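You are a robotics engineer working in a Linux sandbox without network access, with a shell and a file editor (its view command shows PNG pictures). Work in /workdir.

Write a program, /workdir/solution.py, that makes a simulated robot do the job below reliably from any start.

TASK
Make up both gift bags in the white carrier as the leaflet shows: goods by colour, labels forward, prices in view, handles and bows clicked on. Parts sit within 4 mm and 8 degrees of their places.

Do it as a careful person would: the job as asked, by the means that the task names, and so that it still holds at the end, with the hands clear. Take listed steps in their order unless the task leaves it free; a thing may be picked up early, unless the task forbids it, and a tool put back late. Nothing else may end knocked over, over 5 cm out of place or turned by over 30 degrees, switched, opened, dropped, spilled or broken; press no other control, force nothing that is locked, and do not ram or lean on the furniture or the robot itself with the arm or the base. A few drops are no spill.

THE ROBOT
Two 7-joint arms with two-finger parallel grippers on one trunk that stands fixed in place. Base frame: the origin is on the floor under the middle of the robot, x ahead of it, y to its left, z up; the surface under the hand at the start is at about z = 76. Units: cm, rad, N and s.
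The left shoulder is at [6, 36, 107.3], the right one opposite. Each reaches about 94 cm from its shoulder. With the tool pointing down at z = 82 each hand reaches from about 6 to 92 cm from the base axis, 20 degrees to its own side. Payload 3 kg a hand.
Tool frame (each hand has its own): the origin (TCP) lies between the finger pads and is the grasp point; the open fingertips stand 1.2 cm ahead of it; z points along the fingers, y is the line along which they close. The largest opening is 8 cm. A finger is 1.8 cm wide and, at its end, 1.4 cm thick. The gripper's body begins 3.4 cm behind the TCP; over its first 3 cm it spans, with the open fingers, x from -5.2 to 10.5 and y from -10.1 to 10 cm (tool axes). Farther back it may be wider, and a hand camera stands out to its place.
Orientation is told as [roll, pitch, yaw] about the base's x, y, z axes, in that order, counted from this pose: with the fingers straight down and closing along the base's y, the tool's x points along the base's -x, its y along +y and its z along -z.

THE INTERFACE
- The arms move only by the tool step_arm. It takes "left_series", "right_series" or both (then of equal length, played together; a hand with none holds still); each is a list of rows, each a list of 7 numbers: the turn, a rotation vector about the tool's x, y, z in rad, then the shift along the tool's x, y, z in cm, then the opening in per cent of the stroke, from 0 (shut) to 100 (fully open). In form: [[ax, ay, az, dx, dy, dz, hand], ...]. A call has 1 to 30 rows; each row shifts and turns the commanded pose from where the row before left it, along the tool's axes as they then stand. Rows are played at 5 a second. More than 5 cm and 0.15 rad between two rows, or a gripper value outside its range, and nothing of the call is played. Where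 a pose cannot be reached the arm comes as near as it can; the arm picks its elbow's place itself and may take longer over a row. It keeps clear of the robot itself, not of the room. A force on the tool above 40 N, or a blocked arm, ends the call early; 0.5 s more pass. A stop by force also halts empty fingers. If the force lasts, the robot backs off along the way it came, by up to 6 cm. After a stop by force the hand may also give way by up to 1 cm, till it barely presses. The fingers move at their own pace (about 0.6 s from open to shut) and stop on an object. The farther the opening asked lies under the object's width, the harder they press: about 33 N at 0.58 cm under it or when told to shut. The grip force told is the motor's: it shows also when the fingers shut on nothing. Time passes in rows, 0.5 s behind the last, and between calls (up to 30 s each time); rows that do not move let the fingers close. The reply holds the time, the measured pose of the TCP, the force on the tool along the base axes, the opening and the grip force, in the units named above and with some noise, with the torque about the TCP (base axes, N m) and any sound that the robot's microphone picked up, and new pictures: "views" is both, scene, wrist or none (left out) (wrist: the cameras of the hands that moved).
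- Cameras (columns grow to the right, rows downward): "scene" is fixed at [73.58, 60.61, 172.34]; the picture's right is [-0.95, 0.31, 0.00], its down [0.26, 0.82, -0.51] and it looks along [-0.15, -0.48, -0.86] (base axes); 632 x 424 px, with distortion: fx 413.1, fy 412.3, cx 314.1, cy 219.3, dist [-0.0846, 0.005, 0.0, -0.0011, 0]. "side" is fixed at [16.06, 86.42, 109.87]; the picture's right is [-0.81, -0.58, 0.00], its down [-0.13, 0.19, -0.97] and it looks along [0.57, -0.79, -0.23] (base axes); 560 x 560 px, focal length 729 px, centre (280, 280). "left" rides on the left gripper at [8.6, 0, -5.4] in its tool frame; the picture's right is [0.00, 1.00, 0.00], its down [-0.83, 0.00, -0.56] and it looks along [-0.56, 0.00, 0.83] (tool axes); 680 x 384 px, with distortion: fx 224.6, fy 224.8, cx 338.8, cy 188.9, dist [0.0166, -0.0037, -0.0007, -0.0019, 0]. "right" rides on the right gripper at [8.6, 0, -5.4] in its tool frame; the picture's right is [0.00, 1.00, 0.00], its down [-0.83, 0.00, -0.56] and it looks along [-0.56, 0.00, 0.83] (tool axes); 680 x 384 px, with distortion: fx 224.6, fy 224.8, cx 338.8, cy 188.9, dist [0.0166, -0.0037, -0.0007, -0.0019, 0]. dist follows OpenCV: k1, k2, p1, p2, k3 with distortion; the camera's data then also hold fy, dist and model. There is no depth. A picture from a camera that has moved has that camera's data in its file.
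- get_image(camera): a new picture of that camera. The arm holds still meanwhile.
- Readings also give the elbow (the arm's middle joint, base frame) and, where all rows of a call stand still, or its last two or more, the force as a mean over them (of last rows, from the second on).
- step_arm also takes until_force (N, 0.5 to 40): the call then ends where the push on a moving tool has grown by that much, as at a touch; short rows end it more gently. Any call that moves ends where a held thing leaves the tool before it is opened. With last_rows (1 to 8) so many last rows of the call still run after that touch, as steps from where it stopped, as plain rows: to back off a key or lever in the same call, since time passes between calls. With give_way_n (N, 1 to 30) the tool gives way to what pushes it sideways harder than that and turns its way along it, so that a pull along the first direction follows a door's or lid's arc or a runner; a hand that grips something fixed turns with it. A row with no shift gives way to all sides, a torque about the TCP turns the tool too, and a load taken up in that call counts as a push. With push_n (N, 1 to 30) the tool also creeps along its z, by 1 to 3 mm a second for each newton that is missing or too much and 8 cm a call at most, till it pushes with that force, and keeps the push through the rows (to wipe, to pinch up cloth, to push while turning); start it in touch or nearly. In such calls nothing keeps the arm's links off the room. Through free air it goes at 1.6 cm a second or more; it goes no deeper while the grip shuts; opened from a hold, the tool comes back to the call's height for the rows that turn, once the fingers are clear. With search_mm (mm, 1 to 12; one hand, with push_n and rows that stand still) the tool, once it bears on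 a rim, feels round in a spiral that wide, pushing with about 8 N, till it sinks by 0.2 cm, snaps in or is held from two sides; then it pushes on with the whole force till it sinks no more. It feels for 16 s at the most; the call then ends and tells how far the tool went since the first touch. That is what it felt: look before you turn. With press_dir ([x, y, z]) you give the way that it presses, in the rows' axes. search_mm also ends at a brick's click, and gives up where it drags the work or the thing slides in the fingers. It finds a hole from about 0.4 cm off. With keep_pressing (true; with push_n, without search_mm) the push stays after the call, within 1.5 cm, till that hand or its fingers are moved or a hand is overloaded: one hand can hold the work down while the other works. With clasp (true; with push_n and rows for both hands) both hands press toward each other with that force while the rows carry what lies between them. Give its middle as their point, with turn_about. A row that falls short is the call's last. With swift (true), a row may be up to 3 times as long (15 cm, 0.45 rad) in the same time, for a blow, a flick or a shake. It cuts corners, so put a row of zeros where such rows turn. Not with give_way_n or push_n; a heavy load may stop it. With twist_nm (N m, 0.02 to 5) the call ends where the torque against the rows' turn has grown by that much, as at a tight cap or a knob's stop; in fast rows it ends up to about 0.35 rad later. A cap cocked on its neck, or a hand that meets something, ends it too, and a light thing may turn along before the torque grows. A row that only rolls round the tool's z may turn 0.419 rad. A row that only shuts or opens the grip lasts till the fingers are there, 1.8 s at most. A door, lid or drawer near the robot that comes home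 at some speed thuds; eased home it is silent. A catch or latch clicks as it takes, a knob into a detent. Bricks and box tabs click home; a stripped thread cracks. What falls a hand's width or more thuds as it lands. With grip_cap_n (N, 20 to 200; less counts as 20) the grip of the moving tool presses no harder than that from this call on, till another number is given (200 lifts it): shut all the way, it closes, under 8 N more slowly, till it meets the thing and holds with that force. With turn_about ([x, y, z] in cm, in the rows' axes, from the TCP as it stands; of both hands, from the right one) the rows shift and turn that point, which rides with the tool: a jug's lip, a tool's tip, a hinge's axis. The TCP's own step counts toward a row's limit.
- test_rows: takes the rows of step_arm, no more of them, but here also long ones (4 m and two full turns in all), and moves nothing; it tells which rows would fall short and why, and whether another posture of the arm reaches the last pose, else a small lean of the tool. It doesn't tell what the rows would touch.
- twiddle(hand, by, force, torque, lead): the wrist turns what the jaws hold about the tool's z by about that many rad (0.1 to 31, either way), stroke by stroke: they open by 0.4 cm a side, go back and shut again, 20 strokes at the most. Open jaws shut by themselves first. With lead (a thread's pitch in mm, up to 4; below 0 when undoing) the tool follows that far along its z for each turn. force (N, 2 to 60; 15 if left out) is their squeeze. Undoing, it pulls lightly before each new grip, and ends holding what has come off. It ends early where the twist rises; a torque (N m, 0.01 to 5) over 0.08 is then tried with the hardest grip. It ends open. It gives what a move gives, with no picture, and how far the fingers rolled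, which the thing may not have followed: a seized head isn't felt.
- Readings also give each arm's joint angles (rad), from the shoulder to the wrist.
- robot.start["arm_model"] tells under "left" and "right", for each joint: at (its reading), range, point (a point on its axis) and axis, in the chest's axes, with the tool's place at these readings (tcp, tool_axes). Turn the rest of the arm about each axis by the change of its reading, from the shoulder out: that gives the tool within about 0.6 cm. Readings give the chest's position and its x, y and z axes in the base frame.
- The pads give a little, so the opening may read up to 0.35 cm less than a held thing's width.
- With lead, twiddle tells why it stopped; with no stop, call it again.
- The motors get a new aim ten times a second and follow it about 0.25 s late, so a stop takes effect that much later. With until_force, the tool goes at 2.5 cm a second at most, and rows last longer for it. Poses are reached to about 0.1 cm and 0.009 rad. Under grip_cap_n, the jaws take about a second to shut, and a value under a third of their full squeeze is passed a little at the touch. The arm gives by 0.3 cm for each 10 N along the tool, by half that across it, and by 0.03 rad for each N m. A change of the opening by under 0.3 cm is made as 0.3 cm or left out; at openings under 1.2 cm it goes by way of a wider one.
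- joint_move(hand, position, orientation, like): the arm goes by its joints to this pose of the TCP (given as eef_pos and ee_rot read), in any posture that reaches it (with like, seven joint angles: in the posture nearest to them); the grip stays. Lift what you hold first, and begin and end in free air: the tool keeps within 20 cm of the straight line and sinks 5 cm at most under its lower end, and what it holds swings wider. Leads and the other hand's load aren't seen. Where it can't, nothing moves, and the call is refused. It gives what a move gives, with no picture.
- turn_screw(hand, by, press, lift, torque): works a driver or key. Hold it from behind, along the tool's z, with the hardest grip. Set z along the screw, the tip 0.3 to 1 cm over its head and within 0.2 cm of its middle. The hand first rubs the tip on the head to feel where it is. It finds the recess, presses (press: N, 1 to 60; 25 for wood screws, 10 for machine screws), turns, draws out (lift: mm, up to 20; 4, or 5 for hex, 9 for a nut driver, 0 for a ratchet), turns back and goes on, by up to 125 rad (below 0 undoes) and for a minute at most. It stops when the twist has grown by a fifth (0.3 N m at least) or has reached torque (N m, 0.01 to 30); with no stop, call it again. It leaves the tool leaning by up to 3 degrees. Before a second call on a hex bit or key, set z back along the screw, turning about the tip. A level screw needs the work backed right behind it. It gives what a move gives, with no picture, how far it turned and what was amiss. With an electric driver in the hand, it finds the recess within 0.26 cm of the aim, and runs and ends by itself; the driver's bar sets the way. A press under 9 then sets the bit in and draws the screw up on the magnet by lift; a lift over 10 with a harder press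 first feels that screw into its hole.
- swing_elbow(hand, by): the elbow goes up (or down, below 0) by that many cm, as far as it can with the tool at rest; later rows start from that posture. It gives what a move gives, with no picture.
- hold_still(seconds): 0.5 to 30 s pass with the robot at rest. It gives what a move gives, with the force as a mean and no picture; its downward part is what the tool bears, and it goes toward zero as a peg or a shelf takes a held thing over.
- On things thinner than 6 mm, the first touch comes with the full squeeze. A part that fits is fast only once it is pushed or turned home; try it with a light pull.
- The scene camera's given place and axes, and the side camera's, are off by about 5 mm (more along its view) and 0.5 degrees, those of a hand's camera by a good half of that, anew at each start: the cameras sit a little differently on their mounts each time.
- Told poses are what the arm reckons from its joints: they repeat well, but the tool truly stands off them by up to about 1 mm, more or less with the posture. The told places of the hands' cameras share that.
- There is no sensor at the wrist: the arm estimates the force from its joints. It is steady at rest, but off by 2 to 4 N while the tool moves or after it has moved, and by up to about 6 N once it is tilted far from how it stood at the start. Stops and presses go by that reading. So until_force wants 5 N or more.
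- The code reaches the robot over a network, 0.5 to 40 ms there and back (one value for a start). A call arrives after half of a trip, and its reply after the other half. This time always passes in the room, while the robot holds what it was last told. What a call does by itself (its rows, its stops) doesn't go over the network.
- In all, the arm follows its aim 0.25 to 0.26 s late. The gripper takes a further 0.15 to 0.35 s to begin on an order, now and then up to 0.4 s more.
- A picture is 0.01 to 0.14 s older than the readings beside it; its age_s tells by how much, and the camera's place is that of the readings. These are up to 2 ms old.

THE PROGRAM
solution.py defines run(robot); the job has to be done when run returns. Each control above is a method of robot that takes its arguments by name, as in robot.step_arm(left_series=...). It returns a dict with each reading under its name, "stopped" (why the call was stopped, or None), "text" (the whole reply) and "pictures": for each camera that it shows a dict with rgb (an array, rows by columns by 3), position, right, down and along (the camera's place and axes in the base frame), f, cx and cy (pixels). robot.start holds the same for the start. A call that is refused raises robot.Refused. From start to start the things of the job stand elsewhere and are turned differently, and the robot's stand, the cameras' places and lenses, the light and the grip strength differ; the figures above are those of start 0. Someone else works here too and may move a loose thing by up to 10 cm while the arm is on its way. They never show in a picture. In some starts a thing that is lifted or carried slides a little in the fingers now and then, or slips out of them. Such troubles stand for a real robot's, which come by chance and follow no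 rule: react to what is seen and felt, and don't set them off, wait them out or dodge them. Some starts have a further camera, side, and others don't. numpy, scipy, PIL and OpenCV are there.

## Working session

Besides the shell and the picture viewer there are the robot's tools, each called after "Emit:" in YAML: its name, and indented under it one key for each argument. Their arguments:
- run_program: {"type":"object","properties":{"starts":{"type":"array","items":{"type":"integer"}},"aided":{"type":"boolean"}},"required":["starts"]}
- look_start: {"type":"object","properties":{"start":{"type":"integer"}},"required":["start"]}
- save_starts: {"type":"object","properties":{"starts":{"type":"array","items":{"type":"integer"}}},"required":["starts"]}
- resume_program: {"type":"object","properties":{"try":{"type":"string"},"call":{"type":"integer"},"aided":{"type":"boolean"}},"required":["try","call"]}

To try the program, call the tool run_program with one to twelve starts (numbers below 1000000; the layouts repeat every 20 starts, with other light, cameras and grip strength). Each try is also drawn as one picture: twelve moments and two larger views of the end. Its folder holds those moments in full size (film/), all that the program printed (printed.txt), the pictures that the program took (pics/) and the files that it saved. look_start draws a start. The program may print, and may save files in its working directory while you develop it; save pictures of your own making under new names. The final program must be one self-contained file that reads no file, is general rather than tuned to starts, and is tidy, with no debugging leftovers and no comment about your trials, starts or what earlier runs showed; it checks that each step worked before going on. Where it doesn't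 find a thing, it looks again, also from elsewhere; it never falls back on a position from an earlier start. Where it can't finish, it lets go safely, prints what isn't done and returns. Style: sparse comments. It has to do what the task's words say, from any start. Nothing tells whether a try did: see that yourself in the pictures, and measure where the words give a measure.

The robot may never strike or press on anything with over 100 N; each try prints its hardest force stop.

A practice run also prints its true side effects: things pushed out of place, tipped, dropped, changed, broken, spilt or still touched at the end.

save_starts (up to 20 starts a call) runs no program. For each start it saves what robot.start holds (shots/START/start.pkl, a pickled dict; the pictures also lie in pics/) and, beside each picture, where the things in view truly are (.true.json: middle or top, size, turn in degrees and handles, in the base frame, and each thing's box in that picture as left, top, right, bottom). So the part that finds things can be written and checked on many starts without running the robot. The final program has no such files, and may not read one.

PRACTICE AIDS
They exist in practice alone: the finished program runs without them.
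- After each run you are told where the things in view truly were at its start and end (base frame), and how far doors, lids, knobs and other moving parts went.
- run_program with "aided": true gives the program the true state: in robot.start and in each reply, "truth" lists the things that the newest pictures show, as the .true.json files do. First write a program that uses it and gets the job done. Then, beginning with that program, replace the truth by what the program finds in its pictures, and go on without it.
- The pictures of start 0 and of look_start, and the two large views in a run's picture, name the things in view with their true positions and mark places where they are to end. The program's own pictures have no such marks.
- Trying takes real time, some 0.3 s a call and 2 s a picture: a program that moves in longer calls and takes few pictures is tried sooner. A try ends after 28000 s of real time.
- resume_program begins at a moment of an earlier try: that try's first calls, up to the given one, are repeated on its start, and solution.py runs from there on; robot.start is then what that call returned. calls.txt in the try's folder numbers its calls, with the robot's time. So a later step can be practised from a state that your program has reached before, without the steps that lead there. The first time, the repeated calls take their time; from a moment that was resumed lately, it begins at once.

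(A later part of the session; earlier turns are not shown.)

```bash
cd /workdir && cat src/h_plan.py
```

```text
# ---------------------------------------------------------------- ways to hold each part

# What a grasp is good for: to seat the part, to carry it and hand it over, or only to lay it elsewhere.
SEATS, CARRIES, SHIFTS = range(3)
# The tool's frame in the part's, the width held, the opening to come with, a cost and the use.
Grasp = namedtuple("Grasp", "frame width opening cost use")
STANDOFF = 6.0
BOTTLES = ("gel", "mist")


def pinches(centre, closing, approach, tilts, width, opening, cost=0.0, use=SEATS, back=0.0):
    """Both ways round, and tilted about the line along which the fingers close."""
    found = []
    for tilt, side in itertools.product(tilts, (1, -1)):
        y, z = side * unit(closing), spin(unit(closing) * np.radians(tilt)) @ unit(approach)
        T = frame(np.array(centre) - back * z, np.array([np.cross(y, z), y, z]).T)
        found.append(Grasp(T, width, opening, cost + (tilt / 50) ** 2, use))
    return found


def fan(limit, step=15):
    return np.arange(-limit, limit + 1, step)


def cap_pinches(height, width):
    return [g for a in range(0, 180, 15) for g in pinches((0, 0, height), turn(EZ, a)[:3, 0], -EZ, fan(60), width, width + 2.2)]


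def nips(skin, centre, least):
    """Pinches on a flat part from either face, wherever two of its edges lie about parallel and at least so far apart."""
    found = []
    for angle, side, lean, tilt in itertools.product(range(0, 180, 12), (90, -90), fan(15), fan(30)):
        R = (turn(EY, angle) @ turn(EX, side + lean) @ turn(EY, tilt))[:3, :3]
        local = (skin - centre) @ R
        for aside, back in itertools.product(np.arange(-4.2, 4.3, 0.7), (0.2, 0.8)):
            tcp = aside * turn(EY, angle)[:3, 0] @ R - back * EZ
            beyond = np.maximum(np.abs(local[:, 0] - tcp[0]) - 0.9, local[:, 2] - tcp[2] - 1.2)
            inner, outer = local[beyond < -0.3, 1], local[beyond < 0.3, 1]
            if len(inner) > 20 and least < np.ptp(outer) < min(np.ptp(inner) + 0.55, 7.05):
                tcp[1] = (outer.min() + outer.max()) / 2
                cost = 2 * (np.ptp(outer) - np.ptp(inner)) + back / 2 + abs(aside) / 6 + (lean / 25) ** 2 + (tilt / 50) ** 2
                found += [Grasp(frame(centre + R @ tcp, R) @ turn(EZ, flip), np.ptp(inner), min(8, np.ptp(outer) + 1.2), cost, SHIFTS)
                          for flip in (0, 180)]
    return found


@lru_cache(None)
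def grasps(kind):
    found, shape = [], SHAPES[kind]
    if kind == "tote":
        for s in (-1, 1):
            for y, z in ((-2.2, 8.6), (2.2, 8.6), (2.2, 7.2)):
                found += pinches((s * 6.3, y, z), EX, -EZ, fan(45), 0.3, 2.2, z - 6.9)
        for y, z in ((-5.2, 8.6), (5.2, 8.6), (5.2, 7.2)):
            found += pinches((0, y, z), EY, -EZ, fan(45), 0.3, 2.2, z - 7.2)
    elif kind == "flag":
        for z in (7.4, 8.2):
            found += pinches((0, 0, z), EX, -EZ, fan(60, 7.5), 4.2, 6.0, 1.5 * (z - 7.4))
            found += pinches((0, 0, z), EY, -EZ, fan(90), 0.2, 2.0, 1.5 * (z - 7.4))
        found += pinches((0, 0, 3.8), EY, EZ, (-90, -60, 60, 90), 0.2, 2.0, use=CARRIES)
    elif kind == "pouf":
        for z in (5.7, 6.1, 6.9):
            found += pinches((0, 0, z), EY, -EZ, fan(45), 3.8, 5.4, 2 * (z - 5.7), back=0.9)
        for roll, side, back in itertools.product(fan(24, 12), (EY, -EY), (0.2, 0.9)):
            found += pinches((0, 0, 4.5), turn(EY, roll)[:3, 0], side, fan(60, 10), 7, 8, 1 + back + abs(roll) / 15, CARRIES, back)
        for roll, lean, back in itertools.product(range(0, 360, 20), (0, -22, 22), (1.6, 2.8)):
            T = shift(0, 0, 4.5) @ turn(EY, roll) @ shift(0, 0, -back) @ turn(EX, lean)
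            found += pinches(T[:3, 3], T[:3, 1], T[:3, 2], [0], 4, 5.4 + abs(lean) / 20, back + abs(lean) / 15, CARRIES)
    elif kind == "gel":
        found += cap_pinches(15.25, 3.6)
        for s, z in itertools.product((-1, 1), (4, 6, 8, 10)):
            found += pinches((0, 0, z), EX, (0, s, -0.27), fan(30), 6.6, 8, 1 + (z < 5), CARRIES, 0.4)
        for s, a in itertools.product((-1, 1), fan(24, 12)):
            found += pinches((0, 0, 15.25), turn(EZ, a)[:3, 0], turn(EZ, a)[:3, :3] @ (0, s, -0.6), fan(30), 3.6, 5, 4, CARRIES)
    elif kind == "mist":
        found += cap_pinches(16.9, 3.1)
        for a, z, (use, back) in itertools.product(fan(35, 5), (5.5, 7.5, 9.5), ((CARRIES, 0.5), (SHIFTS, 1.1), (SHIFTS, 1.6))):
            across, toward = turn(EZ, a)[:3, :2].T
            found += pinches((0, 0, z), across, -toward, fan(30), 4.5, 5.9, back + abs(z - 7.5) / 4 + abs(a) / 50, use, back)
    elif kind == "handle":
        found += pinches((0, 0, 16.1), EY, -EZ, fan(60, 7.5), 0.5, 2.4, back=-0.3)
        for s in (-1, 1):
            found += pinches((s * 5.78, 0, 14.78), EY, (-s, 0, -1), fan(45), 0.5, 2.4, 0.2, CARRIES)
            found += pinches((s * 7.1, 0, 10), EY, -s * EX, fan(45), 0.5, 2.4, 0.5, CARRIES)
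            for (centre, closing), back in itertools.product((((0, 0, 16.1), EZ), ((7.1, 0, 10), EX), ((-7.1, 0, 10), EX)), (0, 1)):
                found += pinches(centre, closing, s * EY, fan(45 * (1 - back)), 0.5, 2.4, 0.5 + 2 * back, CARRIES, back)
    elif kind == "bow":
        found += pinches((0, 0, 4.6), EY, -EZ, fan(90), 3.8, 5.4, back=0.9)
        for s in (-1, 1):
            found += pinches((s * 2.2, 0, 4), EY, -s * EX, fan(30), 3.0, 5.4, 0.5, CARRIES, 0.3)
            for back in (0, 0.5, 1.0):
                found += pinches((0, 0, 0.15), EX, (0, s, 0.4), fan(40, 10), 1.8, 3.2, 0.3 + back, CARRIES, back)
        # A narrower nip has one finger in the notch beside the clip, where the bow would jam on it.
        found += nips(np.vstack([solid.skin(0.15) for solid in (*shape.solids[:3], RIBBON.solids[0])]), np.array([0, 0, 4.0]), 6.5)
    return [g for g in found if fingers(round(g.opening, 1)).clearance(g.frame, shape.skin) > 0.1
            and PALM.clearance(g.frame, shape.skin) > 0.15]


def holds(options, pose, rise, space, slack=0.0):
    """For each grasp, the cost to one arm of holding the part at this pose and lifting it; infinite if it can't."""
    hand, cost = space.arm.name, np.full(len(options), np.inf)
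    tools = pose @ np.array([g.frame for g in options]).reshape(-1, 4, 4)
    index = np.nonzero((np.linalg.norm(tools[:, :3, 3] - 20.7 * tools[:, :3, 2] - SHOULDER[hand], axis=1) < 81)
                       & (tools[:, 2, 2] < 0.3))[0]
    if not len(index):
        return cost
    tools, margin = tools[index], 0.08 - 0.06 * slack
    solved = [postures(hand, T, margin) for T in (shift(0, 0, rise) @ tools, tools @ shift(0, 0, -STANDOFF))]
    solved.append(solve_arm(hand, tools, solved[1][0], 12, margin))
    ok = np.all([met & (space.arm_room(q) > 0.5 - slack) for q, met in solved], 0)
    least = np.max([strain(q) for q, _ in solved], 0) + [options[i].cost for i in index]
    rough = 0
    for n in np.nonzero(ok)[0][np.argsort(least[ok])]:
        grasp, T = options[index[n]], tools[n]
        if grasp.use == SHIFTS and rough > 20:
            continue
        ways = [T @ shift(0, 0, -d) for d in (0, 3, STANDOFF)] + [moved(T, (0, 0, f * rise)) for f in (0.5, 1)]
        tips = space.least(fingers(round(grasp.opening, 1)), [T @ shift(0, 0, -d) for d in (0, 2, 4)], 0.12 - 0.3 * slack)
        palm = tips and space.least(PALM, ways, 0.5 - 0.4 * slack)
        if palm:
            cost[index[n]] = least[n] + 0.15 / (tips + 0.12) + 0.8 / (palm + 0.5)
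            rough += grasp.use == SHIFTS
    return cost


def passable(given, taken, slack=0.0):
    """Whether one hand can come to a grasp, and the other leave its own, without the two touching."""
    if SHIFTS in (given.use, taken.use) or given.frame[:3, 2] @ taken.frame[:3, 2] > 0.3 or apart(given.frame, taken.frame)[0] < 2:
        return False
    for fixed, moving in ((given, taken), (taken, given)):
        tips, palm = (apply(fixed.frame, s.skin) for s in (fingers(round(fixed.width, 1)), PALM))
        for T in (moving.frame, moving.frame @ shift(0, 0, -2), moving.frame @ shift(0, 0, -STANDOFF)):
            if min(PALM.clearance(T, np.vstack([tips, palm])), fingers(moving.opening).clearance(T, palm)) < 1 - 0.4 * slack or \
                    min(fingers(round(w, 1)).clearance(T, tips) for w in (moving.opening, moving.width)) < 0.45 - 0.3 * slack:
                return False
    return True


# ---------------------------------------------------------------- planning a part's way to its seat

# Where each part sits in its host; how high it is lifted from the table, and how high above its seat it is lined up.
SEAT = {"flag": shift(4.42, -4.4, 4.5), "pouf": shift(-1.9, -2.68, 4.5), "gel": shift(-2.62, 2.6, 0.45),
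        "mist": shift(3.66, 2.6, 0.45), "handle": shift(0, 0, 6.6), "bow": shift(0, 0, 15.2)}
POCKETS = shift(-8.75, 0, 0.95), shift(8.75, 0, 0.95)
LIFT = {"tote": 3, "flag": 3, "pouf": 3.5, "gel": 2.5, "mist": 2.5, "handle": 5.5, "bow": 3}
HOVER = {"tote": 4.2, "flag": 6.2, "pouf": 6.4, "gel": 12, "mist": 12, "handle": 9.3, "bow": 3.8}
# How far each part may be tipped forward to stay put on the table.
AT_REST = {"tote": (0,), "pouf": (0, 85, -85), "gel": (0, 90, -90), "mist": (0, 90), "bow": (82, -82)}

# What to do next with a part held so: "seat" it, "rest" it at a pose, "pass" it at a pose to the other hand's grasp,
# or "drag" it to a pose.
Step = namedtuple("Step", "cost arm grasp action pose taken slack", defaults=(None, None, 0.0))


def lift_of(part):
    return (HOVER if part.host else LIFT)[part.kind]


def cheapest(costs, count):
    return [i for i in np.argsort(costs)[:count] if np.isfinite(costs[i])]


class Plan:
    """The cheapest way to bring a part to its goal: directly, by way of the table, or from hand to hand.

    With no goal, the part is only to be put down, upright if it can stand.
    """

    def __init__(self, rig, part, goal, shunned, slack):
        self.rig, self.part, self.goal, self.slack, self.options = rig, part, goal, slack, list(grasps(part.kind))
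        self.spaces, self.count = [rig.space(arm, part, alone=True) for arm in rig.arms], len(self.options)
        self.fits = lru_cache(None)(lambda i, j: passable(self.options[i], self.options[j], slack * (i == self.count)))
        if part.holder:
            self.options.append(part.holder.grasp._replace(frame=inv(part.holder.grip)))
        self.uses = np.array([[g.use for g in self.options]] * 2)
        self.penalty = np.array([[2.0 * sum(a is arm and g is grasp for a, g in shunned) for grasp in self.options] for arm in rig.arms])
        if part.holder:
            self.penalty[1 - rig.arms.index(part.holder), -1] = np.inf
            self.now = np.where(np.arange(len(self.options)) == self.count, self.penalty, np.inf)
        else:
            fit_for = np.where(self.uses == SEATS, part.pose[2, 2] > 0.7, not standing(part.pose)) | (part.kind not in BOTTLES)
            self.now = self.holds(part.pose, lift_of(part), fit_for) + self.penalty
        seating = (self.uses == SEATS) & np.isfinite(self.penalty)
        self.last = np.where(seating, 0, np.inf) if goal is None else self.holds(goal, HOVER[part.kind], seating)

    def holds(self, pose, rise, wanted):
        cost = np.full(wanted.shape, np.inf)
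        for row, space, wish in zip(cost, self.spaces, wanted):
            index = np.nonzero(wish)[0]
            for slack, index in ((self.slack, index[index < self.count]), (1, index[index >= self.count])):
                row[index] = holds([self.options[i] for i in index], pose, rise, space, slack)
        return cost

    def step(self, costs, extra, *action):
        k, i = np.unravel_index(costs.argmin(), costs.shape)
        return Step(costs[k, i] + extra, self.rig.arms[k], self.options[i], *action)

    def best(self):
        step = self.step(self.now + self.last, np.inf if self.goal is None else 0, "seat")
        self.last[:, self.count:] = np.inf
        if np.isinf(step.cost) or step.cost > 6 and not self.part.holder:
            if self.goal is not None and self.part.kind in ("flag", "pouf", "handle", "bow"):
                step = min([step, *self.passes()], key=lambda s: s.cost)
            if step.cost > 12 or step.action == "seat":
                step = min([step, *self.rests()], key=lambda s: s.cost)
        return step if np.isfinite(step.cost) else None

    def onward(self):
        """What is left to do, for each grasp by which the part might be picked up lying."""
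        cost = np.full(self.last.shape, np.inf)
        for k, i in np.argwhere(self.uses[:, :self.count] == CARRIES):
            erects = self.part.kind == "pouf" and self.options[i].frame[2, 2] < -0.6
            if erects or self.part.kind in BOTTLES or self.goal is None:
                cost[k, i] = 6
            else:
                cost[k, i] = next((3 + self.last[1 - k, j] for j in cheapest(self.last[1 - k], 8) if self.fits(i, j)), np.inf)
        return cost

    def rests(self):
        kind, steps = self.part.kind, []
        for tip in AT_REST.get(kind, ()) if np.isfinite(self.now).any() else ():
            onward, leeway = self.onward() if tip else self.last, shift(0, 0, 0.6 * (kind == "bow"))
            for poses in free_places(self.rig, self.part, tip, self.spaces[0], 0 if self.goal is not None else self.part.middle[1]):
                for pose in poses:
                    put = self.now + self.holds(leeway @ pose, LIFT[kind], np.isfinite(self.now))
                    if np.isfinite(put).any():
                        after = (self.holds(pose, LIFT[kind], np.isfinite(onward)) + onward).min()
                        steps.append(self.step(put, 3 + after, "rest", pose))
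                if any(s.cost < self.now.min() + onward.min() + 8 for s in steps):
                    return steps
        return steps

    def passes(self):
        options, ways, now = self.options, [], np.where(self.uses == SHIFTS, np.inf, self.now)
        first, last = ([cheapest(row, 14) for row in costs] for costs in (now, self.last + self.penalty))
        for k in (0, 1):
            ways += [(now[k, i] + self.last[1 - k, j] + self.penalty[1 - k, j] + 3, k, i, j) for i in first[k] for j in last[1 - k]]
            ways += [(now[k, i] + self.last[k, j] + options[m].cost + self.penalty[1 - k, m] + 7, k, i, m, j)
                     for i in first[k] for j in last[k] for m in np.nonzero(self.uses[k, :self.count] != SHIFTS)[0]]
        meet = lru_cache(None)(lambda k, i, j: self.meeting(k, options[i], options[j]))
        for cost, k, *chain in sorted(ways):
            pairs = list(zip(chain, chain[1:]))
            if all(self.fits(*pair) for pair in pairs) and all(meet((k + n) % 2, *pair) is not None for n, pair in enumerate(pairs)):
                return [Step(cost, self.rig.arms[k], options[chain[0]], "pass", meet(k, *pairs[0]), options[chain[1]], self.slack)]
            if meet.cache_info().currsize > 25:
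                break
        return []

    def meeting(self, k, given, taken):
        """A pose of the part in free air at which both arms hold it with ease."""
        turns = Rotation.random(500, random_state=1).as_matrix()
        ways = turns @ np.array([given.frame[:3, 2], taken.frame[:3, 2]])[::1 - 2 * k].T
        turns = turns[np.argsort(ways[:, 1, 0] - ways[:, 1, 1] + 0.6 * ways[:, 2].sum(1) - 0.6 * ways[:, 0].sum(1))[:90]]
        middle = (given.frame[:3, 3] + taken.frame[:3, 3]) / 2
        for place in ((self.rig.brink + 6, 0, 101), (self.rig.brink + 6, 0, 108), (52, 0, 108)):
            poses = np.array([frame(place - R @ middle, R) for R in turns])
            cost, balls = np.zeros(len(poses)), []
            sides = ((self.spaces[k], given), (self.spaces[1 - k], taken))
            for space, grasp in sides:
                (q, ok), (away, also) = (postures(space.arm.name, poses @ grasp.frame @ shift(0, 0, -d), 0.08) for d in (0, STANDOFF))
                cost += np.where(ok & also & (space.arm_room(q) > 2), np.maximum(strain(q), strain(away)), np.inf)
                balls.append(links(space.arm.name, q)[1])
            cost[np.linalg.norm(balls[0][:, :, None] - balls[1][:, None], axis=3).min((1, 2)) < 2 * Space.BALL + 6] = np.inf
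            for i in cheapest(cost, None):
                if all(space.hand_room(poses[i] @ grasp.frame @ shift(0, 0, -d), grasp.opening) > 2
                       for space, grasp in sides for d in (0, STANDOFF)) and self.spaces[0].room(poses[i], self.part.shape) > 2:
                    return poses[i]
        return None


def plan(rig, part, goal, shunned=()):
    """The next step for a part, with less and less room to spare if there is no other way; or None."""
    step = next(filter(None, (Plan(rig, part, goal, shunned, slack).best() for slack in (0, 0.6, 1))), None)
    return step if step or part.holder or part.host or standing(part.pose) else plan_drag(rig, part, goal)


def plan_drag(rig, part, goal):
    """A way to draw a lying part, with shut fingertips pressed on it, to where it can be picked up; or None."""
    start, skin = part.pose, apply(part.pose, part.shape.skin)
    spaces, top = [rig.space(arm, part, alone=True) for arm in rig.arms], skin[np.argmin(
        np.linalg.norm(skin - part.middle - 6 * EZ, axis=1))]
    pads = [g._replace(frame=inv(start) @ g.frame) for a in range(0, 180, 30)
            for g in pinches(top, turn(EZ, a)[:3, 0], -EZ, fan(50, 25), 0, 0, back=1.2)]
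    touch = np.array([holds(pads, start, 4, space, 0.6) for space in spaces])
    room = lambda move: spaces[0].room(moved(start, move + 0.4 * EZ), part.shape)
    moves = np.array([far * turn(EZ, a)[:3, 0] for a in range(0, 360, 15) for far in (4, 7, 10, 14, 19, 25)])
    places, tried = (part.middle + moves) * (1, 1, 0) + TABLE * EZ, []
    cost = np.linalg.norm(places[:, :2] - (62, 0), axis=1) / 25 + np.linalg.norm(moves, axis=1) / 12 \
        + 15 / spaces[0].tree.query(places + 11 * EZ)[0].clip(1, 10)
    cost[(places[:, 0] < rig.brink + 4) | np.isnan(ground(rig, places)) | np.isinf(touch.min())] = np.inf
    for move in moves[cheapest(cost, None)]:
        if len(tried) > 11 or any(np.linalg.norm(move - other) < 3.5 for other in tried) or \
                any(room(by) < min(room(0 * move), 0.2) - 0.1 for by in np.linspace(move, 0 * move, 12)):
            continue
        tried.append(move)
        costs = touch + sum(np.array([holds(pads, moved(start, f * move), 4, space, 0.6) for space in spaces]) for f in (0.3, 0.6, 1))
        part.pose = moved(start, move)
        onward = np.isfinite(costs.min()) and Plan(rig, part, goal, (), 0.8).best()
        part.pose = start
        if onward:
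            k, i = np.unravel_index(costs.argmin(), costs.shape)
            return Step(onward.cost + 10, rig.arms[k], pads[i], "drag", moved(start, move))
    return None


def ground(rig, points):
    """The height of the bare cloth or board at points of the table top; nan where there is neither."""
    bare, seen = np.zeros((2, len(points)))
    for view in rig.overview:
        shown = view.shows(points) & (unit(view.pose[:3, 3] - points)[:, 2] > 0.8)
        bare, seen = bare + shown * (sample(view.pale, view.project(points)[:, None])[:, 0] > 0.6), seen + shown
    heights = np.where(bare > 0.6 * seen, TABLE, np.nan)
    for stand in rig.known():
        if stand.kind in ("tray", "board"):
            heights[(np.abs(apply(inv(stand.pose), points)[:, :2]) < stand.shape.high[:2]).all(1)] = TABLE + 0.8
    return heights


def free_places(rig, part, tip, space, side):
    """For a few places with room for a part that is tipped so, the handiest first: the poses it can have there."""
    shape, corner = SHAPES[part.kind], np.array([36, -66, TABLE])
    tipped = turn(EX, tip) @ frame(-shape.middle)
    tipped = shift(0, 0, -apply(tipped, shape.corners)[:, 2].min()) @ tipped
    heights = ground(rig, corner + np.c_[np.argwhere(np.ones((60, 133))), np.zeros(60 * 133)]).reshape(60, 133)
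    places = np.array([(x, y, TABLE) for x in np.arange(50, 80, 2.0) for y in np.arange(-50, 51, 2.0)])
    room = space.tree.query(places + (0, 0, 4.5))[0]
    cost = np.abs(places[:, 1] - side) / 10 + np.abs(places[:, 0] - 62) / 10 + 3 / np.clip(room - 3.5, 0.1, 6)
    foot, done = apply(tipped, shape.skin[::5]) * (1, 1, 0), []
    foot += 1.5 * unit(foot)
    for place in places[np.argsort(cost)]:
        if len(done) < 6 and all(np.linalg.norm(place - other) > 8 for other in done):
            poses = []
            for yaw in range(-180, 180, 30):
                under = heights[tuple(np.round(apply(upright(*place, yaw), foot) - corner).astype(int).T[:2])]
                if np.ptp(under) == 0 and space.room(upright(*place[:2], under[0] + 1.2, yaw) @ tipped, shape) > 1:
                    poses.append(upright(*place[:2], under[0], yaw) @ tipped)
            if len(poses) > (1 if shape.radius > 9 else 3):
                done.append(place)
                yield poses
```

```bash
cd /workdir && cat src/c_parts.py src/m_main.py; cat tmp/ed.py; cat tmp/mc.py; cat tmp/plan.py
```

```text
# ---------------------------------------------------------------- the hand and the parts
# A part's frame has x to its right, y to its back and z up, from the middle of its foot.

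CAMERA = frame((8.6, 0, -5.4), np.array([[0, 1, 0], [-0.8264, 0, -0.5632], [-0.5632, 0, 0.8264]]).T)


def mirrored(levels):
    return [(x * a, y * b, z) for x, y, z in levels for a in (-1, 1) for b in (-1, 1)]


PALM = Shape([Solid(mirrored([(1.9, 10.2, -3.4), (3.2, 10.3, -8), (3.2, 10.3, -10.5)]), BULK),
              box((-5.3, 0), (-1.5, 1.5), (-9.5, -4.2)), box((8.75, 10.7), (-1.5, 1.5), (-8.1, -4.4)),
              rod((3, 0, -10), (9, 0, -7.2), 0.9, BULK, 6), lathe([(4.7, -10), (5.2, -29)], BULK, 8),
              rod((0, 0, -14), (-6.3, -6.3, -14), 3.2, BULK, 6)], step=1.3)


@lru_cache(None)
def fingers(opening):
    levels = ((0.9, 1.4, 1.2), (1.0, 1.55, -0.7), (1.05, 2.6, -2.6), (1.05, 2.6, -3.5))
    return Shape([Solid([(x, side * (opening / 2 + y), z) for half, thick, z in levels
                         for x in (-half, half) for y in (0, thick)], BULK) for side in (-1, 1)], step=0.4)


def oblong(xs, ys, z):
    return [(xs[0], ys[0], z), (xs[1], ys[0], z), (xs[1], ys[1], z), (xs[0], ys[1], z)]


def tote_shape():
    solids = [box((-6.45, 6.45), (-5.35, 5.35), (0, 0.2), TINT), box((-6.15, 6.15), (-5.05, 0.05), (0.2, 7), TINT),
              box((-6.15, 6.15), (0, 5.05), (0.2, 3.5), TINT)]
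    octagon = [(x - 2.6, y + 2.62, 3.5) for x, y in ((3.4, 1.15), (2.15, 2.4), (-2.15, 2.4), (-3.4, 1.15),
                                                     (-3.4, -1.15), (-2.15, -2.4), (2.15, -2.4), (3.4, -1.15))]
    marks = [mark(corners, EZ) for corners in (octagon, ring(3.65, 2.6, 3.5, 2.4, 40), oblong((2.75, 6.05), (-4.6, -4.2), 7),
                                               oblong((-6.1, 2.35), (-5, -0.25), 7))]
    for s in (-1, 1):
        for zs, look in (((8.85, 9.5), TINT), ((0.2, 8.85), CLEAR)):
            solids += [box((s * 6.15, s * 6.45), (-5.35, 5.35), zs, look), box((-6.45, 6.45), (s * 5.05, s * 5.35), zs, look)]
        solids.append(box((s * 6.44, s * 7.8), (-0.78, 0.78), (5.7, 9.15), TINT))
        marks.append(mark(ring(s * 7.1, 0, 9.15, 0.45, 10), EZ))
    return Shape(solids, marks)


def carrier_shape():
    solids = [box((-16.5, 16.5), (s * 5.62, s * 6.6), (0, 2.4), PLAIN) for s in (-1, 1)]
    solids += [box(xs, (-6.6, 6.6), (0, 2.4), PLAIN) for xs in ((-16.5, -15.52), (-2.1, 2.1), (15.52, 16.5))]
    return Shape(solids + [box((-16, 16), (-6, 6), (0, 0.95))], prints=[Print("carrier", 0.15, 2.25, flat(-6.6))], step=0.8)


def handle_shape():
    arc = [(2.6 + 4.5 * np.cos(a), 0, 11.6 + 4.5 * np.sin(a)) for a in np.linspace(0, np.pi / 2, 9)]
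    half = np.array([(7.1, 0, 0)] + arc)
    line = np.vstack([half, half[::-1] * (-1, 1, 1)])
    return Shape([rod(a, b, 0.3, TINT) for a, b in zip(line, line[1:])], step=0.4)


def gel_shape():
    prints = [Print(colour + " gel", 0.1, 11.8, wrapped(3.3, 2.25), colour) for colour in COLOURS]
    return Shape([lathe([(1.82, 13.9), (1.82, 16.85), (1.7, 17)], TINT),
                  lathe([(2.6, 0.2), (3.15, 1.1), (3.2, 2.0), (3.2, 11.2), (2.7, 12.7)], TINT, squash=0.675),
                  lathe([(2.7, 0), (3.3, 1), (3.3, 12), (2, 13.9)], CLEAR, 16, 0.69)],
                 prints=prints + [Print("gel back", 0.1, 7.8, wrapped(-3.3, -2.25))])


def mist_shape():
    return Shape([lathe([(2.15, 0.2), (2.15, 13.7)], TINT), lathe([(1.17, 15.0), (1.17, 16.65)], PLAIN),
                  lathe([(0.6, 17.2), (0.6, 18.7)], PLAIN, 16),
                  lathe([(2.25, 0), (2.25, 14.3), (1.6, 15)], CLEAR, 16), lathe([(1.6, 15), (1.6, 19.4)], CLEAR, 16)],
                 prints=[Print(colour + " mist", 0.1, 13.4, wrapped(2.25, 2.25), colour) for colour in COLOURS])


LEAF = [(-3.05, 1.4, 3), (-3.35, 1.3, 4), (-3.45, 1.3, 5), (-3.25, 1.3, 6), (-2.85, 1.3, 7), (-2.15, 1.4, 8), (-1.45, 1.2, 9)]


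def pouf_shape():
    rings = [ring(-0.05, 0.05, 4.52 + 4.45 * np.sin(a), 3.5 * np.cos(a) ** 0.89, 24, 0.6 / np.cos(a) ** 0.22)
             for a in np.linspace(-1.45, 1.45, 13)]
    leaf = [(x + dx, y, z) for x, _, z in LEAF[:5] + [(-3.05, 0, 8.8), (-1.25, 0, 9.5)] for dx in (-0.3, 0.3) for y in (0.6, 2)]
    return Shape([Solid(np.vstack(rings), TINT), Solid(leaf, BULK)])


def bow_shape():
    clip = [box((-0.9, 0.9), ys, zs, TINT) for ys, zs in (((-0.58, 0.58), (1.15, 2.7)), ((-0.58, -0.36), (0, 1.15)),
                                                          ((0.36, 0.58), (0, 1.15)))]
    lobes = [Solid(corners.reshape(-1, 3) * 0.04 - (4.5, 4.5, 0), TINT) for corners in pattern("bow")]
    return Shape(clip + lobes + [box((-0.5, 0.5), (-1.1, 0.6), (2.6, 3.7))], step=0.4)


def flag_shape():
    return Shape([box((-2.1, 2.1), (-0.1, 0.1), (5.5, 9.5), PLAIN), box((-1.5, 1.5), (-0.1, 0.1), (0, 5.5), PLAIN)],
                 prints=[Print("flag", 0.1, 9.3, flat(-0.1))], step=0.4)


def leaflet_shape():
    card, prop = (Solid([(x, y, z) for x in (-half, half) for y, z in ((0, 0), (7.4, 29.6), (back, 0))], BULK)
                  for half, back in ((21.4, 0.4), (15.5, 11.5)))
    return Shape([card, prop], prints=[Print("leaflet", 0.4, 30, flat(0, 14))], step=1.2)


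def tray_shape():
    solids = [box((-13.3, 13.3), (-12.5, 12.5), (0, 0.8), PLAIN)]
    for y in (-9.4, -1.8):
        solids += [box((4.3, 13.3), (y + s * 2.4, y + s * 2.7), (0.8, 3), PLAIN) for s in (-1, 1)]
        solids += [box(xs, (y - 2.7, y + 2.7), (0.8, 3), PLAIN) for xs in ((4.3, 4.6), (13, 13.3))]
    for y in (5.2, 10.7):
        solids.append(box((7.3, 11.7), (y - 0.65, y + 0.65), (0.8, 2.3), PLAIN))
    return Shape(solids, step=0.7)


def board_shape():
    solids = [box((-13, 13), (-14.75, 14.75), (0, 0.8), PLAIN)]
    solids += [box((x - 1, x + 1), (y - 1, y + 1), (0.8, 4.8), PLAIN) for x in (-7.1, 7.1) for y in (7, 12.5)]
    solids += [box((-9.7, -6.7), (y - 0.3, y + 0.3), (0.8, 2.7), PLAIN) for y in (-10.35, -2.85)]
    return Shape(solids, step=0.5)


SHAPES = {"tray": tray_shape(), "board": board_shape(), "leaflet": leaflet_shape(), "carrier": carrier_shape(),
          "tote": tote_shape(), "flag": flag_shape(), "pouf": pouf_shape(), "gel": gel_shape(), "mist": mist_shape(),
          "handle": handle_shape(), "bow": bow_shape()}
RIBBON = Shape([Solid(np.vstack([solid.corners for solid in SHAPES["bow"].solids[3:]]), BULK)])
FLAG_SLOTS, HANDLE_SLOTS = [shift(9.5, y, 0) for y in (5.2, 10.7)], [shift(0, y, 0) for y in (7, 12.5)]


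class Thing:
    """A thing on the table, in a hand (its holder) or in another thing (its host)."""

    def __init__(self, kind, colour=None, pose=None, shape=None):
        self.kind, self.colour, self.pose, self.shape = kind, colour, pose, shape or SHAPES[kind]
        self.name = f"{colour} {kind}" if colour else kind
        self.prints = [p for p in self.shape.prints if p.colour in (None, colour)]
        self.holder = self.host = self.origin = self.seat = None
        self.placed = self.askew = self.adrift = False
        self.guests, self.faced, self.clarity = [], True, 1.0

    @property
    def middle(self):
        return apply(self.pose, self.shape.middle)

    def put(self, pose):
        for guest in self.guests:
            guest.put(pose @ (guest.seat if self.pose is None or guest.pose is None else inv(self.pose) @ guest.pose))
        self.pose = pose
        if self.holder:
            self.holder.grip = inv(self.holder.pose) @ pose

    def squash(self, ratio):
        """A soft part gives along the line on which the fingers close, and springs back."""
        self.shape = SHAPES[self.kind]
        if self.kind in ("bow", "pouf") and ratio < 0.94:
            squeeze = inv(self.holder.grip) @ np.diag([1, ratio, 1, 1]) @ self.holder.grip
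            self.shape = Shape([Solid(apply(squeeze, s.corners), s.look) for s in self.shape.solids], step=0.5)

    def lodge(self, host, seat=None):
        if self.host:
            self.host.guests.remove(self)
        self.host, self.seat, self.placed = host, seat, False
        if host:
            host.guests.append(self)


# ---------------------------------------------------------------- the job

Task = namedtuple("Task", "stage parts host seat")


def tasks(rig, named):
    """What the leaflet shows, in its order: for each seat the parts that will do, and the thing that it is in."""
    left, right = colours_shown(named["leaflet"], rig.overview)
    found = [Task(1, [named[f"{colour} tote"]], named["carrier"], pocket)
             for colour, pocket in ((right, POCKETS[1]), (left, POCKETS[0]))]
    order = [(2, kind, colour) for colour in (right, left) for kind in ("flag", "pouf")]
    order += [(stage, kind, colour) for stage, kind in ((3, "gel"), (3, "mist"), (4, "handle"), (5, "bow"))
              for colour in (left, right)]
    for stage, kind, colour in order:
        parts = [t for t in rig.things if t.kind == kind and t.colour in (None, colour)]
        found.append(Task(stage, parts, named[f"{colour} {'handle' if kind == 'bow' else 'tote'}"], SEAT[kind]))
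    return found


def is_done(task):
    return any(part.host is task.host and part.placed for part in task.parts)


def is_ready(task):
    return task.host.pose is not None and (task.host.placed or task.stage == 1)


def handiest(rig, task):
    def cost(part):
        step = part.pose is not None and plan(rig, part, task.host.pose @ task.seat)
        return step.cost if step else np.inf
    free = [part for part in task.parts if part.host is task.host] or [part for part in task.parts if not part.placed]
    return min(free, key=cost) if len(free) > 1 else free[0]


def work(rig, todo):
    job, tries = Job(rig), np.zeros(len(todo))
    # A lying bottle is stood up first, while the bags are not yet in the way.
    for bottle in rig.known():
        if bottle.kind in BOTTLES and not standing(bottle.pose):
            job.install(bottle)
    while True:
        due = [i for i, task in enumerate(todo) if tries[i] < 3 and is_ready(task) and not is_done(task)]
        if not due:
            return
        i = min(due, key=lambda i: (todo[i].stage, tries[i]))
        tries[i] += 1
        job.install(handiest(rig, todo[i]), todo[i].host, todo[i].seat)


def run(robot):
    rig, todo = Rig(robot), []
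    try:
        take_stock(rig)
        named = {t.name: t for t in rig.things}
        rig.must(named["leaflet"].pose is None and "the leaflet was not found")
        todo = tasks(rig, named)
        work(rig, todo)
    except Trouble as trouble:
        print(trouble)
    with suppress(Trouble):
        rig.withdraw()
    undone = [f"{task.parts[0].name} onto {task.host.name}" for task in todo if not is_done(task)]
    undone += [f"the {thing.name} sits askew" for thing in rig.things if thing.placed and thing.askew]
    print("Both bags are made up." if todo and not undone else "Not done: " + (", ".join(undone) or "both bags"))
def sub(f,a,b,n=1):
    f='/workdir/src/'+f; s=open(f).read(); assert a in s,(f,a); open(f,'w').write(s.replace(a,b,n))
# mc.py KIND N LAYOUT.. : share of random lying poses near the source that have a plan
import sys
ARG=sys.argv[1:]; __name__='x'
exec(open('tmp/plan.py').read())
kind,N=ARG[0],int(ARG[1]); tot={}
for s in map(int,ARG[2:]):
    rig,by=world(s); rng=np.random.default_rng(s); out=[]; t0=time.time(); done=False
    for k in ('tote','flag','pouf','gel','mist','handle','bow'):
        for c in (('orange','purple') if k in('tote','flag','pouf') else COLOURS):
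            p=by[c+' '+k]; goal=by['carrier'].pose@POCKETS[COLOURS.index(c)] if k=='tote' else by[c+(' handle' if k=='bow' else ' tote')].pose@SEAT[k]
            if k==kind:
                src=p.middle; sp=rig.space(rig.left,p,alone=True); n=0
                for _ in range(3000):
                    if n>=N: break
                    f=rng.random()**2*0.6; xy=src[:2]*(1-f)+f*goal[:2,3]+rng.normal(size=2)*(7 if k in BOTTLES+('handle',) else 3.5)
                    tip=turn(EX,rng.choice([1,-1])*{'bow':82,'pouf':85}.get(k,90)) if k!='mist' else turn(EX,90)
                    T=tip@frame(-p.shape.middle); T=shift(0,0,-apply(T,p.shape.corners)[:,2].min())@T
                    h=ground(rig,np.array([[*xy,TABLE]]))[0]; h=TABLE if np.isnan(h) else h
                    T=upright(*xy,h,rng.random()*360)@T
                    if xy[0]<rig.brink+1 or sp.room(moved(T,(0,0,0.3)),p.shape)<0.05: continue
                    n+=1; p.pose=T; st=plan(rig,p,goal); r='none' if st is None else st.action+('' if st.action!='rest' else '%.0f'%st.grasp.width)
                    if st is None and k in BOTTLES:
                        keep=[(t,t.pose) for t in rig.known(p) if t.kind in BOTTLES]
                        for t,_ in keep: t.pose=by[t.colour+' tote'].pose@SEAT[t.kind]
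                        st=plan(rig,p,goal); r='none' if st is None else 'late '+st.action
                        for t,P in keep: t.pose=P
                    if r in('none','drag'): out.append("%s%s%d(%d,%d,%d)%s"%(c[0],r,np.isfinite(Plan(rig,p,goal,(),1).now).sum(),*xy,heading(T[:2,2]),'' if st is None else '->%d,%d'%tuple(apply(st.pose,p.shape.middle)[:2])))
                    tot[r]=tot.get(r,0)+1
            p.pose=goal
    print(s,'%.0fs'%(time.time()-t0),'carrier',by['carrier'].pose[:2,3].round(),'e',rig.brink,' '.join(out),flush=True)
print(kind,tot)
exec(open('tmp/lib.py').read())
RUN={int(r.split('start')[1])%20:r for r in glob.glob('runs/00[789]*')}
def world(s):
    rig=Rig(type('R',(),{'start':pickle.load(open(f'shots/{s}/start.pkl','rb'))})); rig.overview=load(RUN[s])[:16]
    D=[Thing(*t[:3]) for t in pickle.load(open(f'tmp/det{s}.pkl','rb'))]; T=[Thing(*t) for t in pickle.load(open(f'tmp/true{s}.pkl','rb'))]
    rig.things=T+[t for t in D if t.kind in('leaflet','tray','board')]; survey_table(rig)
    for t in T:
        if t.kind=='flag': t.pose=upright(*t.pose[:3,3],heading(t.pose[:3,0]))
        if t.kind=='bow' or t.kind=='mist' and not standing(t.pose):
            t.pose=[d for d in D if d.name==t.name][0].pose
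            if t.kind=='mist': t.pose=t.pose@turn(EZ,heading(t.pose[2,:2])-90)
    for f,c in zip(sorted([t for t in T if t.kind=='flag'],key=lambda t:t.pose[0,3]),('orange','purple')): f.name=c+' flag'
    return rig,{t.name:t for t in rig.things}
def simulate(rig,p,goal):
    txt=''
    for _ in range(8):
        st=plan(rig,p,goal)
        if st is None: txt+='!!NONE'; break
        if st.action=='drag': txt+='drag%s '%(st.pose-p.pose)[:2,3].round(); p.pose=st.pose; continue
        if not p.holder: txt+='%s(%.1f w%.1f%s)'%(st.arm.name[0].upper(),st.cost,st.grasp.width,'~'*(st.grasp.use==SHIFTS)); a,g=st.arm,st.grasp
        elif st.action=='seat': break
        elif st.action=='rest':
            p.holder.load=None; p.holder=None; p.pose=st.pose; txt+='_%d,%d%s_'%(*p.middle[:2],'' if standing(p.pose) else 'ly')
            if goal is None and standing(p.pose): break
            continue
        else: p.holder.load=None; a,g=p.holder.other,st.taken; p.pose=st.pose; txt+='>'+a.name[0].upper()+'%.0f'%np.degrees(np.arccos(-g.frame[2,2]))
        p.holder=a; a.load=p; a.grasp=g; a.grip=inv(g.frame)
    if p.holder: p.holder.load=None; p.holder=None
    return txt
if __name__=='__main__':
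  for s in map(int,sys.argv[2:]):
    rig,by=world(s); out=[]; t0=time.time()
    for p in rig.things:
        if p.kind=='mist' and not standing(p.pose) and (sys.argv[1]=='all' or 'mist' in sys.argv[1]): out.append('early '+simulate(rig,p,None))
    for k in ('tote','flag','pouf','gel','mist','handle','bow'):
        for c in (('orange','purple') if k in('tote','flag','pouf') else COLOURS):
            p=by[c+' '+k]; goal=by['carrier'].pose@POCKETS[COLOURS.index(c)] if k=='tote' else by[c+(' handle' if k=='bow' else ' tote')].pose@SEAT[k]
            if sys.argv[1]=='all' or k in sys.argv[1]: out.append(c[0]+'.'+k[:2]+' '+simulate(rig,p,goal))
            p.pose=goal
    print(s,'%.0fs e%d'%(time.time()-t0,rig.brink),' '.join(o for o in out),flush=True)
```

```bash
cd /workdir && ls runs | tail -20; cat runs/039*/printed.txt | tail -40; cat src/x_shed.py; cat src/x_adopt.py; cat src/x_dev.py
```

```text
035_start207
035_start208
035_start209
035_start210
035_start211
036_start211
037_start212
037_start213
037_start214
037_start215
037_start216
037_start217
037_start218
037_start219
037_start220
037_start221
037_start231
037_start251
038_start218
039_start218
927.8 ask 6.00 w 6.05 g 1.7 78.01 None
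928.9 ask 6.00 w 6.05 g 1.8 78.01 None
930.2 ask 6.00 w 6.05 g 1.6 80.93 None
    lifted [([59.2, -34.3, 80.9], 72.0, 67)]
    released [([59.1, -34.1, 78.0], 72.0, 67)]
938.1 ask 5.60 w 5.65 g 3.1 77.91 None
939.2 ask 5.60 w 5.65 g 3.7 77.91 None
940.5 ask 5.60 w 5.65 g 3.4 80.85 None
    lifted [([59.2, -34.1, 80.9], 74.0, 67)]
    released [([59.2, -34.1, 78.0], 74.0, 67)]
948.6 ask 0.00 w 5.6 g 16.0 77.88 None
949.7 ask 0.00 w 4.79 g 15.7 77.91 None
951.0 ask 0.00 w 4.63 g 17.4 80.8 None
    lifted [([59.1, -34.3, 80.9], 76.0, 67)]
    released [([59.1, -34.3, 78.0], 76.0, 67)]
959.5 ask 0.00 w 4.48 g 30.3 77.91 None
960.5 ask 0.00 w 4.48 g 29.3 77.91 None
961.9 ask 0.00 w 4.48 g 29.4 80.68 None
    lifted [([59.0, -34.3, 80.9], 81.0, 65)]
    released [([59.4, -34.2, 78.1], 81.0, 80)]

def run(robot):
    rig = Rig(Proxy(robot)); arm = rig.right; ims = []
    def snap(t):
        r = robot.get_image(camera='right'); im = cv2.rotate(r['pictures']['right']['rgb'][..., ::-1].copy(), cv2.ROTATE_180)
        cv2.putText(im, t, (10, 370), 0, 1, (0, 255, 0), 2); ims.append(cv2.resize(im, None, fx=.5, fy=.5))
        print(t, [t['centre'] for t in r['truth'] if t['name'] == 'orange clip bow'], arm.pose[:3, 3])
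    try:
        snap('start')
        top = upright(63, -35, 86, heading(arm.pose[:3, 1]) - 90) @ DOWN
        rig.slide(arm, top); snap('level')
        rig.slide(arm, moved(top, (0, 0, -4)), 2.5)
        rig.set_jaws(arm, 0); snap('shut %.1f' % arm.width)
        rig.set_jaws(arm, 8); rig.play(arm, [], 3); snap('open')
        rig.slide(arm, top); snap('up')
        rig.slide(arm, moved(top, (0, 0, -9)), 2.5, until_force=7)
        rig.set_jaws(arm, 0); snap('shut %.1f' % arm.width)
        rig.slide(arm, arm.aim @ shift(2, 0, 0), 2.5, push_n=6, until_force=20)
        rig.set_jaws(arm, arm.width + 1.2); snap('ajar')
        rig.slide(arm, moved(arm.aim, (0, 0, 5)), 5, still=2); arm.aim = arm.pose; snap('up')
    finally:
        while len(ims) % 4: ims.append(0 * ims[0])
        cv2.imwrite('shed.png', np.vstack([np.hstack(ims[i:i + 4]) for i in range(0, len(ims), 4)])); open('trace.txt', 'w').write('\n'.join(TRACE))
SHED = [('-x', shift(-4, 0, 0)), ('y', shift(0, 4, 0))]

# start in the middle of the job: totes, flags and poufs count as placed
_work, _find2, STOCK = work, find, [True]
def find(thing, views, others, *a, **k):
    if STOCK[0] and thing.kind in ('carrier', 'tote', 'flag', 'pouf'):
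        C = upright(*CARRIER)
        tote = C @ POCKETS[COLOURS.index(thing.colour) if thing.colour else sum(t.kind == 'flag' for t in others)]
        thing.put(C if thing.kind == 'carrier' else tote if thing.kind == 'tote' else tote @ SEAT[thing.kind])
        return True
    return _find2(thing, views, others, *a, **k)
def work(rig, todo):
    STOCK[0] = False
    rig.things.remove([t for t in rig.things if t.kind == 'tray'][0])
    for task in todo:
        for p in task.parts:
            if p.pose is not None and task.host.pose is not None and within(p, task.host.pose @ task.seat, 2, 181):
                p.lodge(task.host, task.seat); p.placed = p.faced = True; note('adopted', p.name)
    for t in rig.things:
        if t.name in ADRIFT: t.adrift = True
    _work(rig, [t for t in todo if t.stage < 3 or t.parts[0].name in ONLY])
CARRIER, ADRIFT, ONLY = (77.45, 4.4, 76, -90), ('purple gel',), ('purple gel',)


# ================================================================ development only
import pickle, time, sys, traceback, os, re
np.set_printoptions(precision=2, suppress=True, linewidth=220)
NAMES = {'gift tote': 'tote', 'rose pouf': 'pouf', 'shower gel': 'gel', 'body mist': 'mist', 'tote handle': 'handle', 'clip bow': 'bow', 'price flag': 'flag', 'bag carrier': 'carrier'}
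def p6(T): return np.r_[T[:3, 3], Rotation.from_matrix(T[:3, :3]).as_euler('xyz', degrees=True)]
def s6(T): x = p6(T); return '[%.2f %.2f %.2f|%.1f %.1f %.1f]' % tuple(x)
def from_truth(ts):
    out = []
    for t in ts:
        k = [v for n, v in NAMES.items() if n in t['name']]
        if not k: continue
        k = k[0]; c = {'purple': 'purple', 'violet': 'purple', 'orange': 'orange', 'citrus': 'orange'}.get(t['name'].split()[0])
        out.append(Thing(k, c, upright(*t['centre'], t['yaw']) @ turn(EX, t['tilt'] if k != 'flag' else -t['tilt']) @ shift(0, 0, -t['size'][2] / 2))); out[-1].t = t
    return out
LOG, TAG, TRACE, CALLS, TRUTH, T0 = [], [''], [], [0], [None], time.time()
def note(*a): TRACE.append(' '.join(str(x) for x in a))
class Proxy:
    def __init__(s, r): s.r = r; s.start = r.start; s.Refused = r.Refused
    def __getattr__(s, n):
        def call(**k):
            CALLS[0] += 1; rep = getattr(s.r, n)(**k)
            if n == 'get_image': TRUTH[0] = rep.get('truth'); return rep
            h = 'left' if 'left_series' in k or k.get('hand') == 'left' else 'right'
            extra = [l for l in rep['text'].split('\n') if not re.match(r'(time|left_|right_|chest|truth|(left|right) joints allow)', l) and l.strip()]
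            opts = {a: (np.round(b, 2).tolist() if a == 'press_dir' else b) for a, b in k.items() if 'series' not in a and a not in ('position', 'orientation', 'like')}
            note('  #%d %.1f %s %s' % (CALLS[0], rep['time'], h[0], n if n != 'step_arm' else len(k[h + '_series'])), opts or '', np.round(rep[h + '_eef_pos'], 2), 'F', np.round(rep[h + '_ft_force'], 1), 'w', rep[h + '_grip_width'], ' / '.join(extra)[:260])
            return rep
        return call
def versus(t):
    c = [u for u in from_truth(TRUTH[0] or []) if u.name == t.name]
    if not c or t.pose is None: return ''
    mid = apply(t.pose, (0, 0, c[0].t['size'][2] / 2)); u = min(c, key=lambda u: np.linalg.norm(u.t['centre'] - mid))
    return 'err %s yaw %.1f tilt %.1f/%s' % (mid - u.t['centre'], (heading(t.pose[:3, 0]) - u.t['yaw'] + 180) % 360 - 180, np.degrees(np.arccos(min(1, t.pose[2, 2]))), u.t['tilt'])
def _shoot(self, arm):
    r = self.robot.get_image(camera=arm.name); pic = r['pictures'][arm.name]
    v = View(pic, arm.lens, arm.bodies()[:1] + arm.other.bodies()); v.id = len(LOG)
    LOG.append(dict(tag=TAG[0], hand=arm.name, pic={k: x for k, x in pic.items() if k != 'rgb'}, png=cv2.imencode('.jpg', pic['rgb'], [1, 97, cv2.IMWRITE_JPEG_SAMPLING_FACTOR, cv2.IMWRITE_JPEG_SAMPLING_FACTOR_444])[1], lens=arm.lens, truth=r.get('truth'), time=self.reply['time'],
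                    poses={a.name: a.pose for a in self.arms}, widths={a.name: a.width for a in self.arms}, joints={a.name: a.joints for a in self.arms}, things=[(t.kind, t.colour, t.pose) for t in self.known()]))
    note('  #%d view %d %s' % (CALLS[0], v.id, arm.name[0])); return v
Rig.shoot = _shoot
_fit = fit
SCORES = {}
def fit(beliefs, views, *a):
    r = _fit(beliefs, views, *a)
    for b in beliefs: SCORES.setdefault(b.thing, []).append(b)
    return r
_measure, _find = measure, find
def measure(things, views, others, spreads=None):
    SCORES.clear(); old = [t.pose for t in things]; r = _measure(things, views, others, spreads)
    for t, T in zip(things, old):
        m = frame(t.shape.middle); S = SCORES[t]
        note('    fit', [getattr(v, 'id', -1) for v in views], t.name, 's' + '/'.join('%.2f' % b.score for b in S[:2] + S[2:][-2:]), 'n%d' % S[-1].support, 'd', s6(inv(T @ m) @ t.pose @ m), versus(t), 'LOST' * (t in r))
    return r
def find(thing, views, others, *a, **k):
    SCORES.clear(); r = _find(thing, views, others, *a, **k)
    note('    find', thing.name, r, 's%.2f' % max([b.score for S in SCORES.values() for b in S] + [0]), s6(thing.pose) if r else '', 'unfaced' * (not thing.faced), versus(thing) if len(LOG) > 16 else '')
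    return r
_sharpen = sharpen
def sharpen(bow, handle, views, others):
    SCORES.clear(); T = bow.pose; _sharpen(bow, handle, views, others)
    note('    fit clip', ['%.2f' % b.score for S in SCORES.values() for b in S], 'd', s6(inv(T) @ bow.pose), versus(bow))
_plan = plan
def plan(*a):
    t = time.time(); r = _plan(*a)
    if time.time() - t > 8: note('   plan took %.0fs' % (time.time() - t))
    return r
def wrap(name):
    f = getattr(Job, name)
    def g(self, *a, **k):
        part = [x for x in a if isinstance(x, Thing)][:1]; old = TAG[0]
        TAG[0] = (part[0].name + ' ' if part else '') + name
        st = [x for x in a if isinstance(x, Step)]
        if name != 'lower': note(TAG[0].upper() if name == 'install' else ' ' + TAG[0], *(['%s %s c%.1f w%.1f' % (st[0].arm.name, st[0].action, st[0].cost, st[0].grasp.width), s6(st[0].grasp.frame)] if st else []))
        if name == 'install': checkpoint(self.rig, part[0].name)
        try: r = f(self, *a, **k)
        except Trouble as e: note('   !!', name, type(e).__name__, e); raise
        finally: TAG[0] = old
        if name == 'lower': note('   height %.2f' % r)
        if name == 'install': note(' = %s' % part[0].name, s6(inv(a[1].pose @ a[2]) @ part[0].pose) if part[0].pose is not None and len(a) > 1 and a[1].pose is not None else None, part[0].placed, 'real %.0fs' % (time.time() - T0))
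        return r
    setattr(Job, name, g)
for _n in [n for n in vars(Job) if n in ('install', 'fetch', 'rest', 'hand_over', 'seat', 'seek', 'inspect', 'verify', 'put_down', 'lower', 'drag', 'jolted')]: wrap(_n)
STATES = {}
def checkpoint(rig, name):
    idx = {id(t): i for i, t in enumerate(rig.things)}
    STATES[CALLS[0]] = dict(name=name, things=[(t.kind, t.colour, t.pose, t.faced, idx.get(id(t.host))) for t in rig.things], arms=[(a.aim, a.opening, a.lens.fix, a.lens.white) for a in rig.arms])
    note('checkpoint', CALLS[0])
def restore(rig, run, call):
    S = pickle.load(open(run + '/states.pkl', 'rb'))[call]; CALLS[0] = call
    rig.things = [Thing(*t[:3]) for t in S['things']]
    for t, s in zip(rig.things, S['things']):
        t.faced = s[3]; t.lodge(None if s[4] is None else rig.things[s[4]], None if s[4] is None else inv(rig.things[s[4]].pose) @ t.pose); t.placed = s[4] is not None
    for a, s in zip(rig.arms, S['arms']): a.aim, a.opening, a.lens.fix, a.lens.white = s
    for s in pickle.load(open(run + '/log.pkl', 'rb'))[:16]:
        h = s['hand']; o = 'left' if h == 'right' else 'right'; s['lens'] = rig.arms[h == 'right'].lens; LOG.append(s)
        rig.overview.append(View(dict(s['pic'], rgb=cv2.imdecode(s['png'], 1)), s['lens'], [(fingers(8), s['poses'][h]), (PALM, s['poses'][o])]))
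    survey_table(rig)
def dump():
    pickle.dump([dict(s, lens=(s['lens'].fix, s['lens'].white)) for s in LOG], open('log.pkl', 'wb'))
    pickle.dump(STATES, open('states.pkl', 'wb')); open('trace.txt', 'w').write('\n'.join(TRACE) + '\n')
_run, RESUME = run, None
def run(robot):
    global take_stock
    try:
        if RESUME: take_stock = lambda rig: restore(rig, *RESUME)
        _run(Proxy(robot))
    except BaseException:
        note(traceback.format_exc()); print(''.join(traceback.format_exc().splitlines(True)[-3:]))
    dump(); print('real %.0fs calls %d' % (time.time() - T0, CALLS[0]))
```

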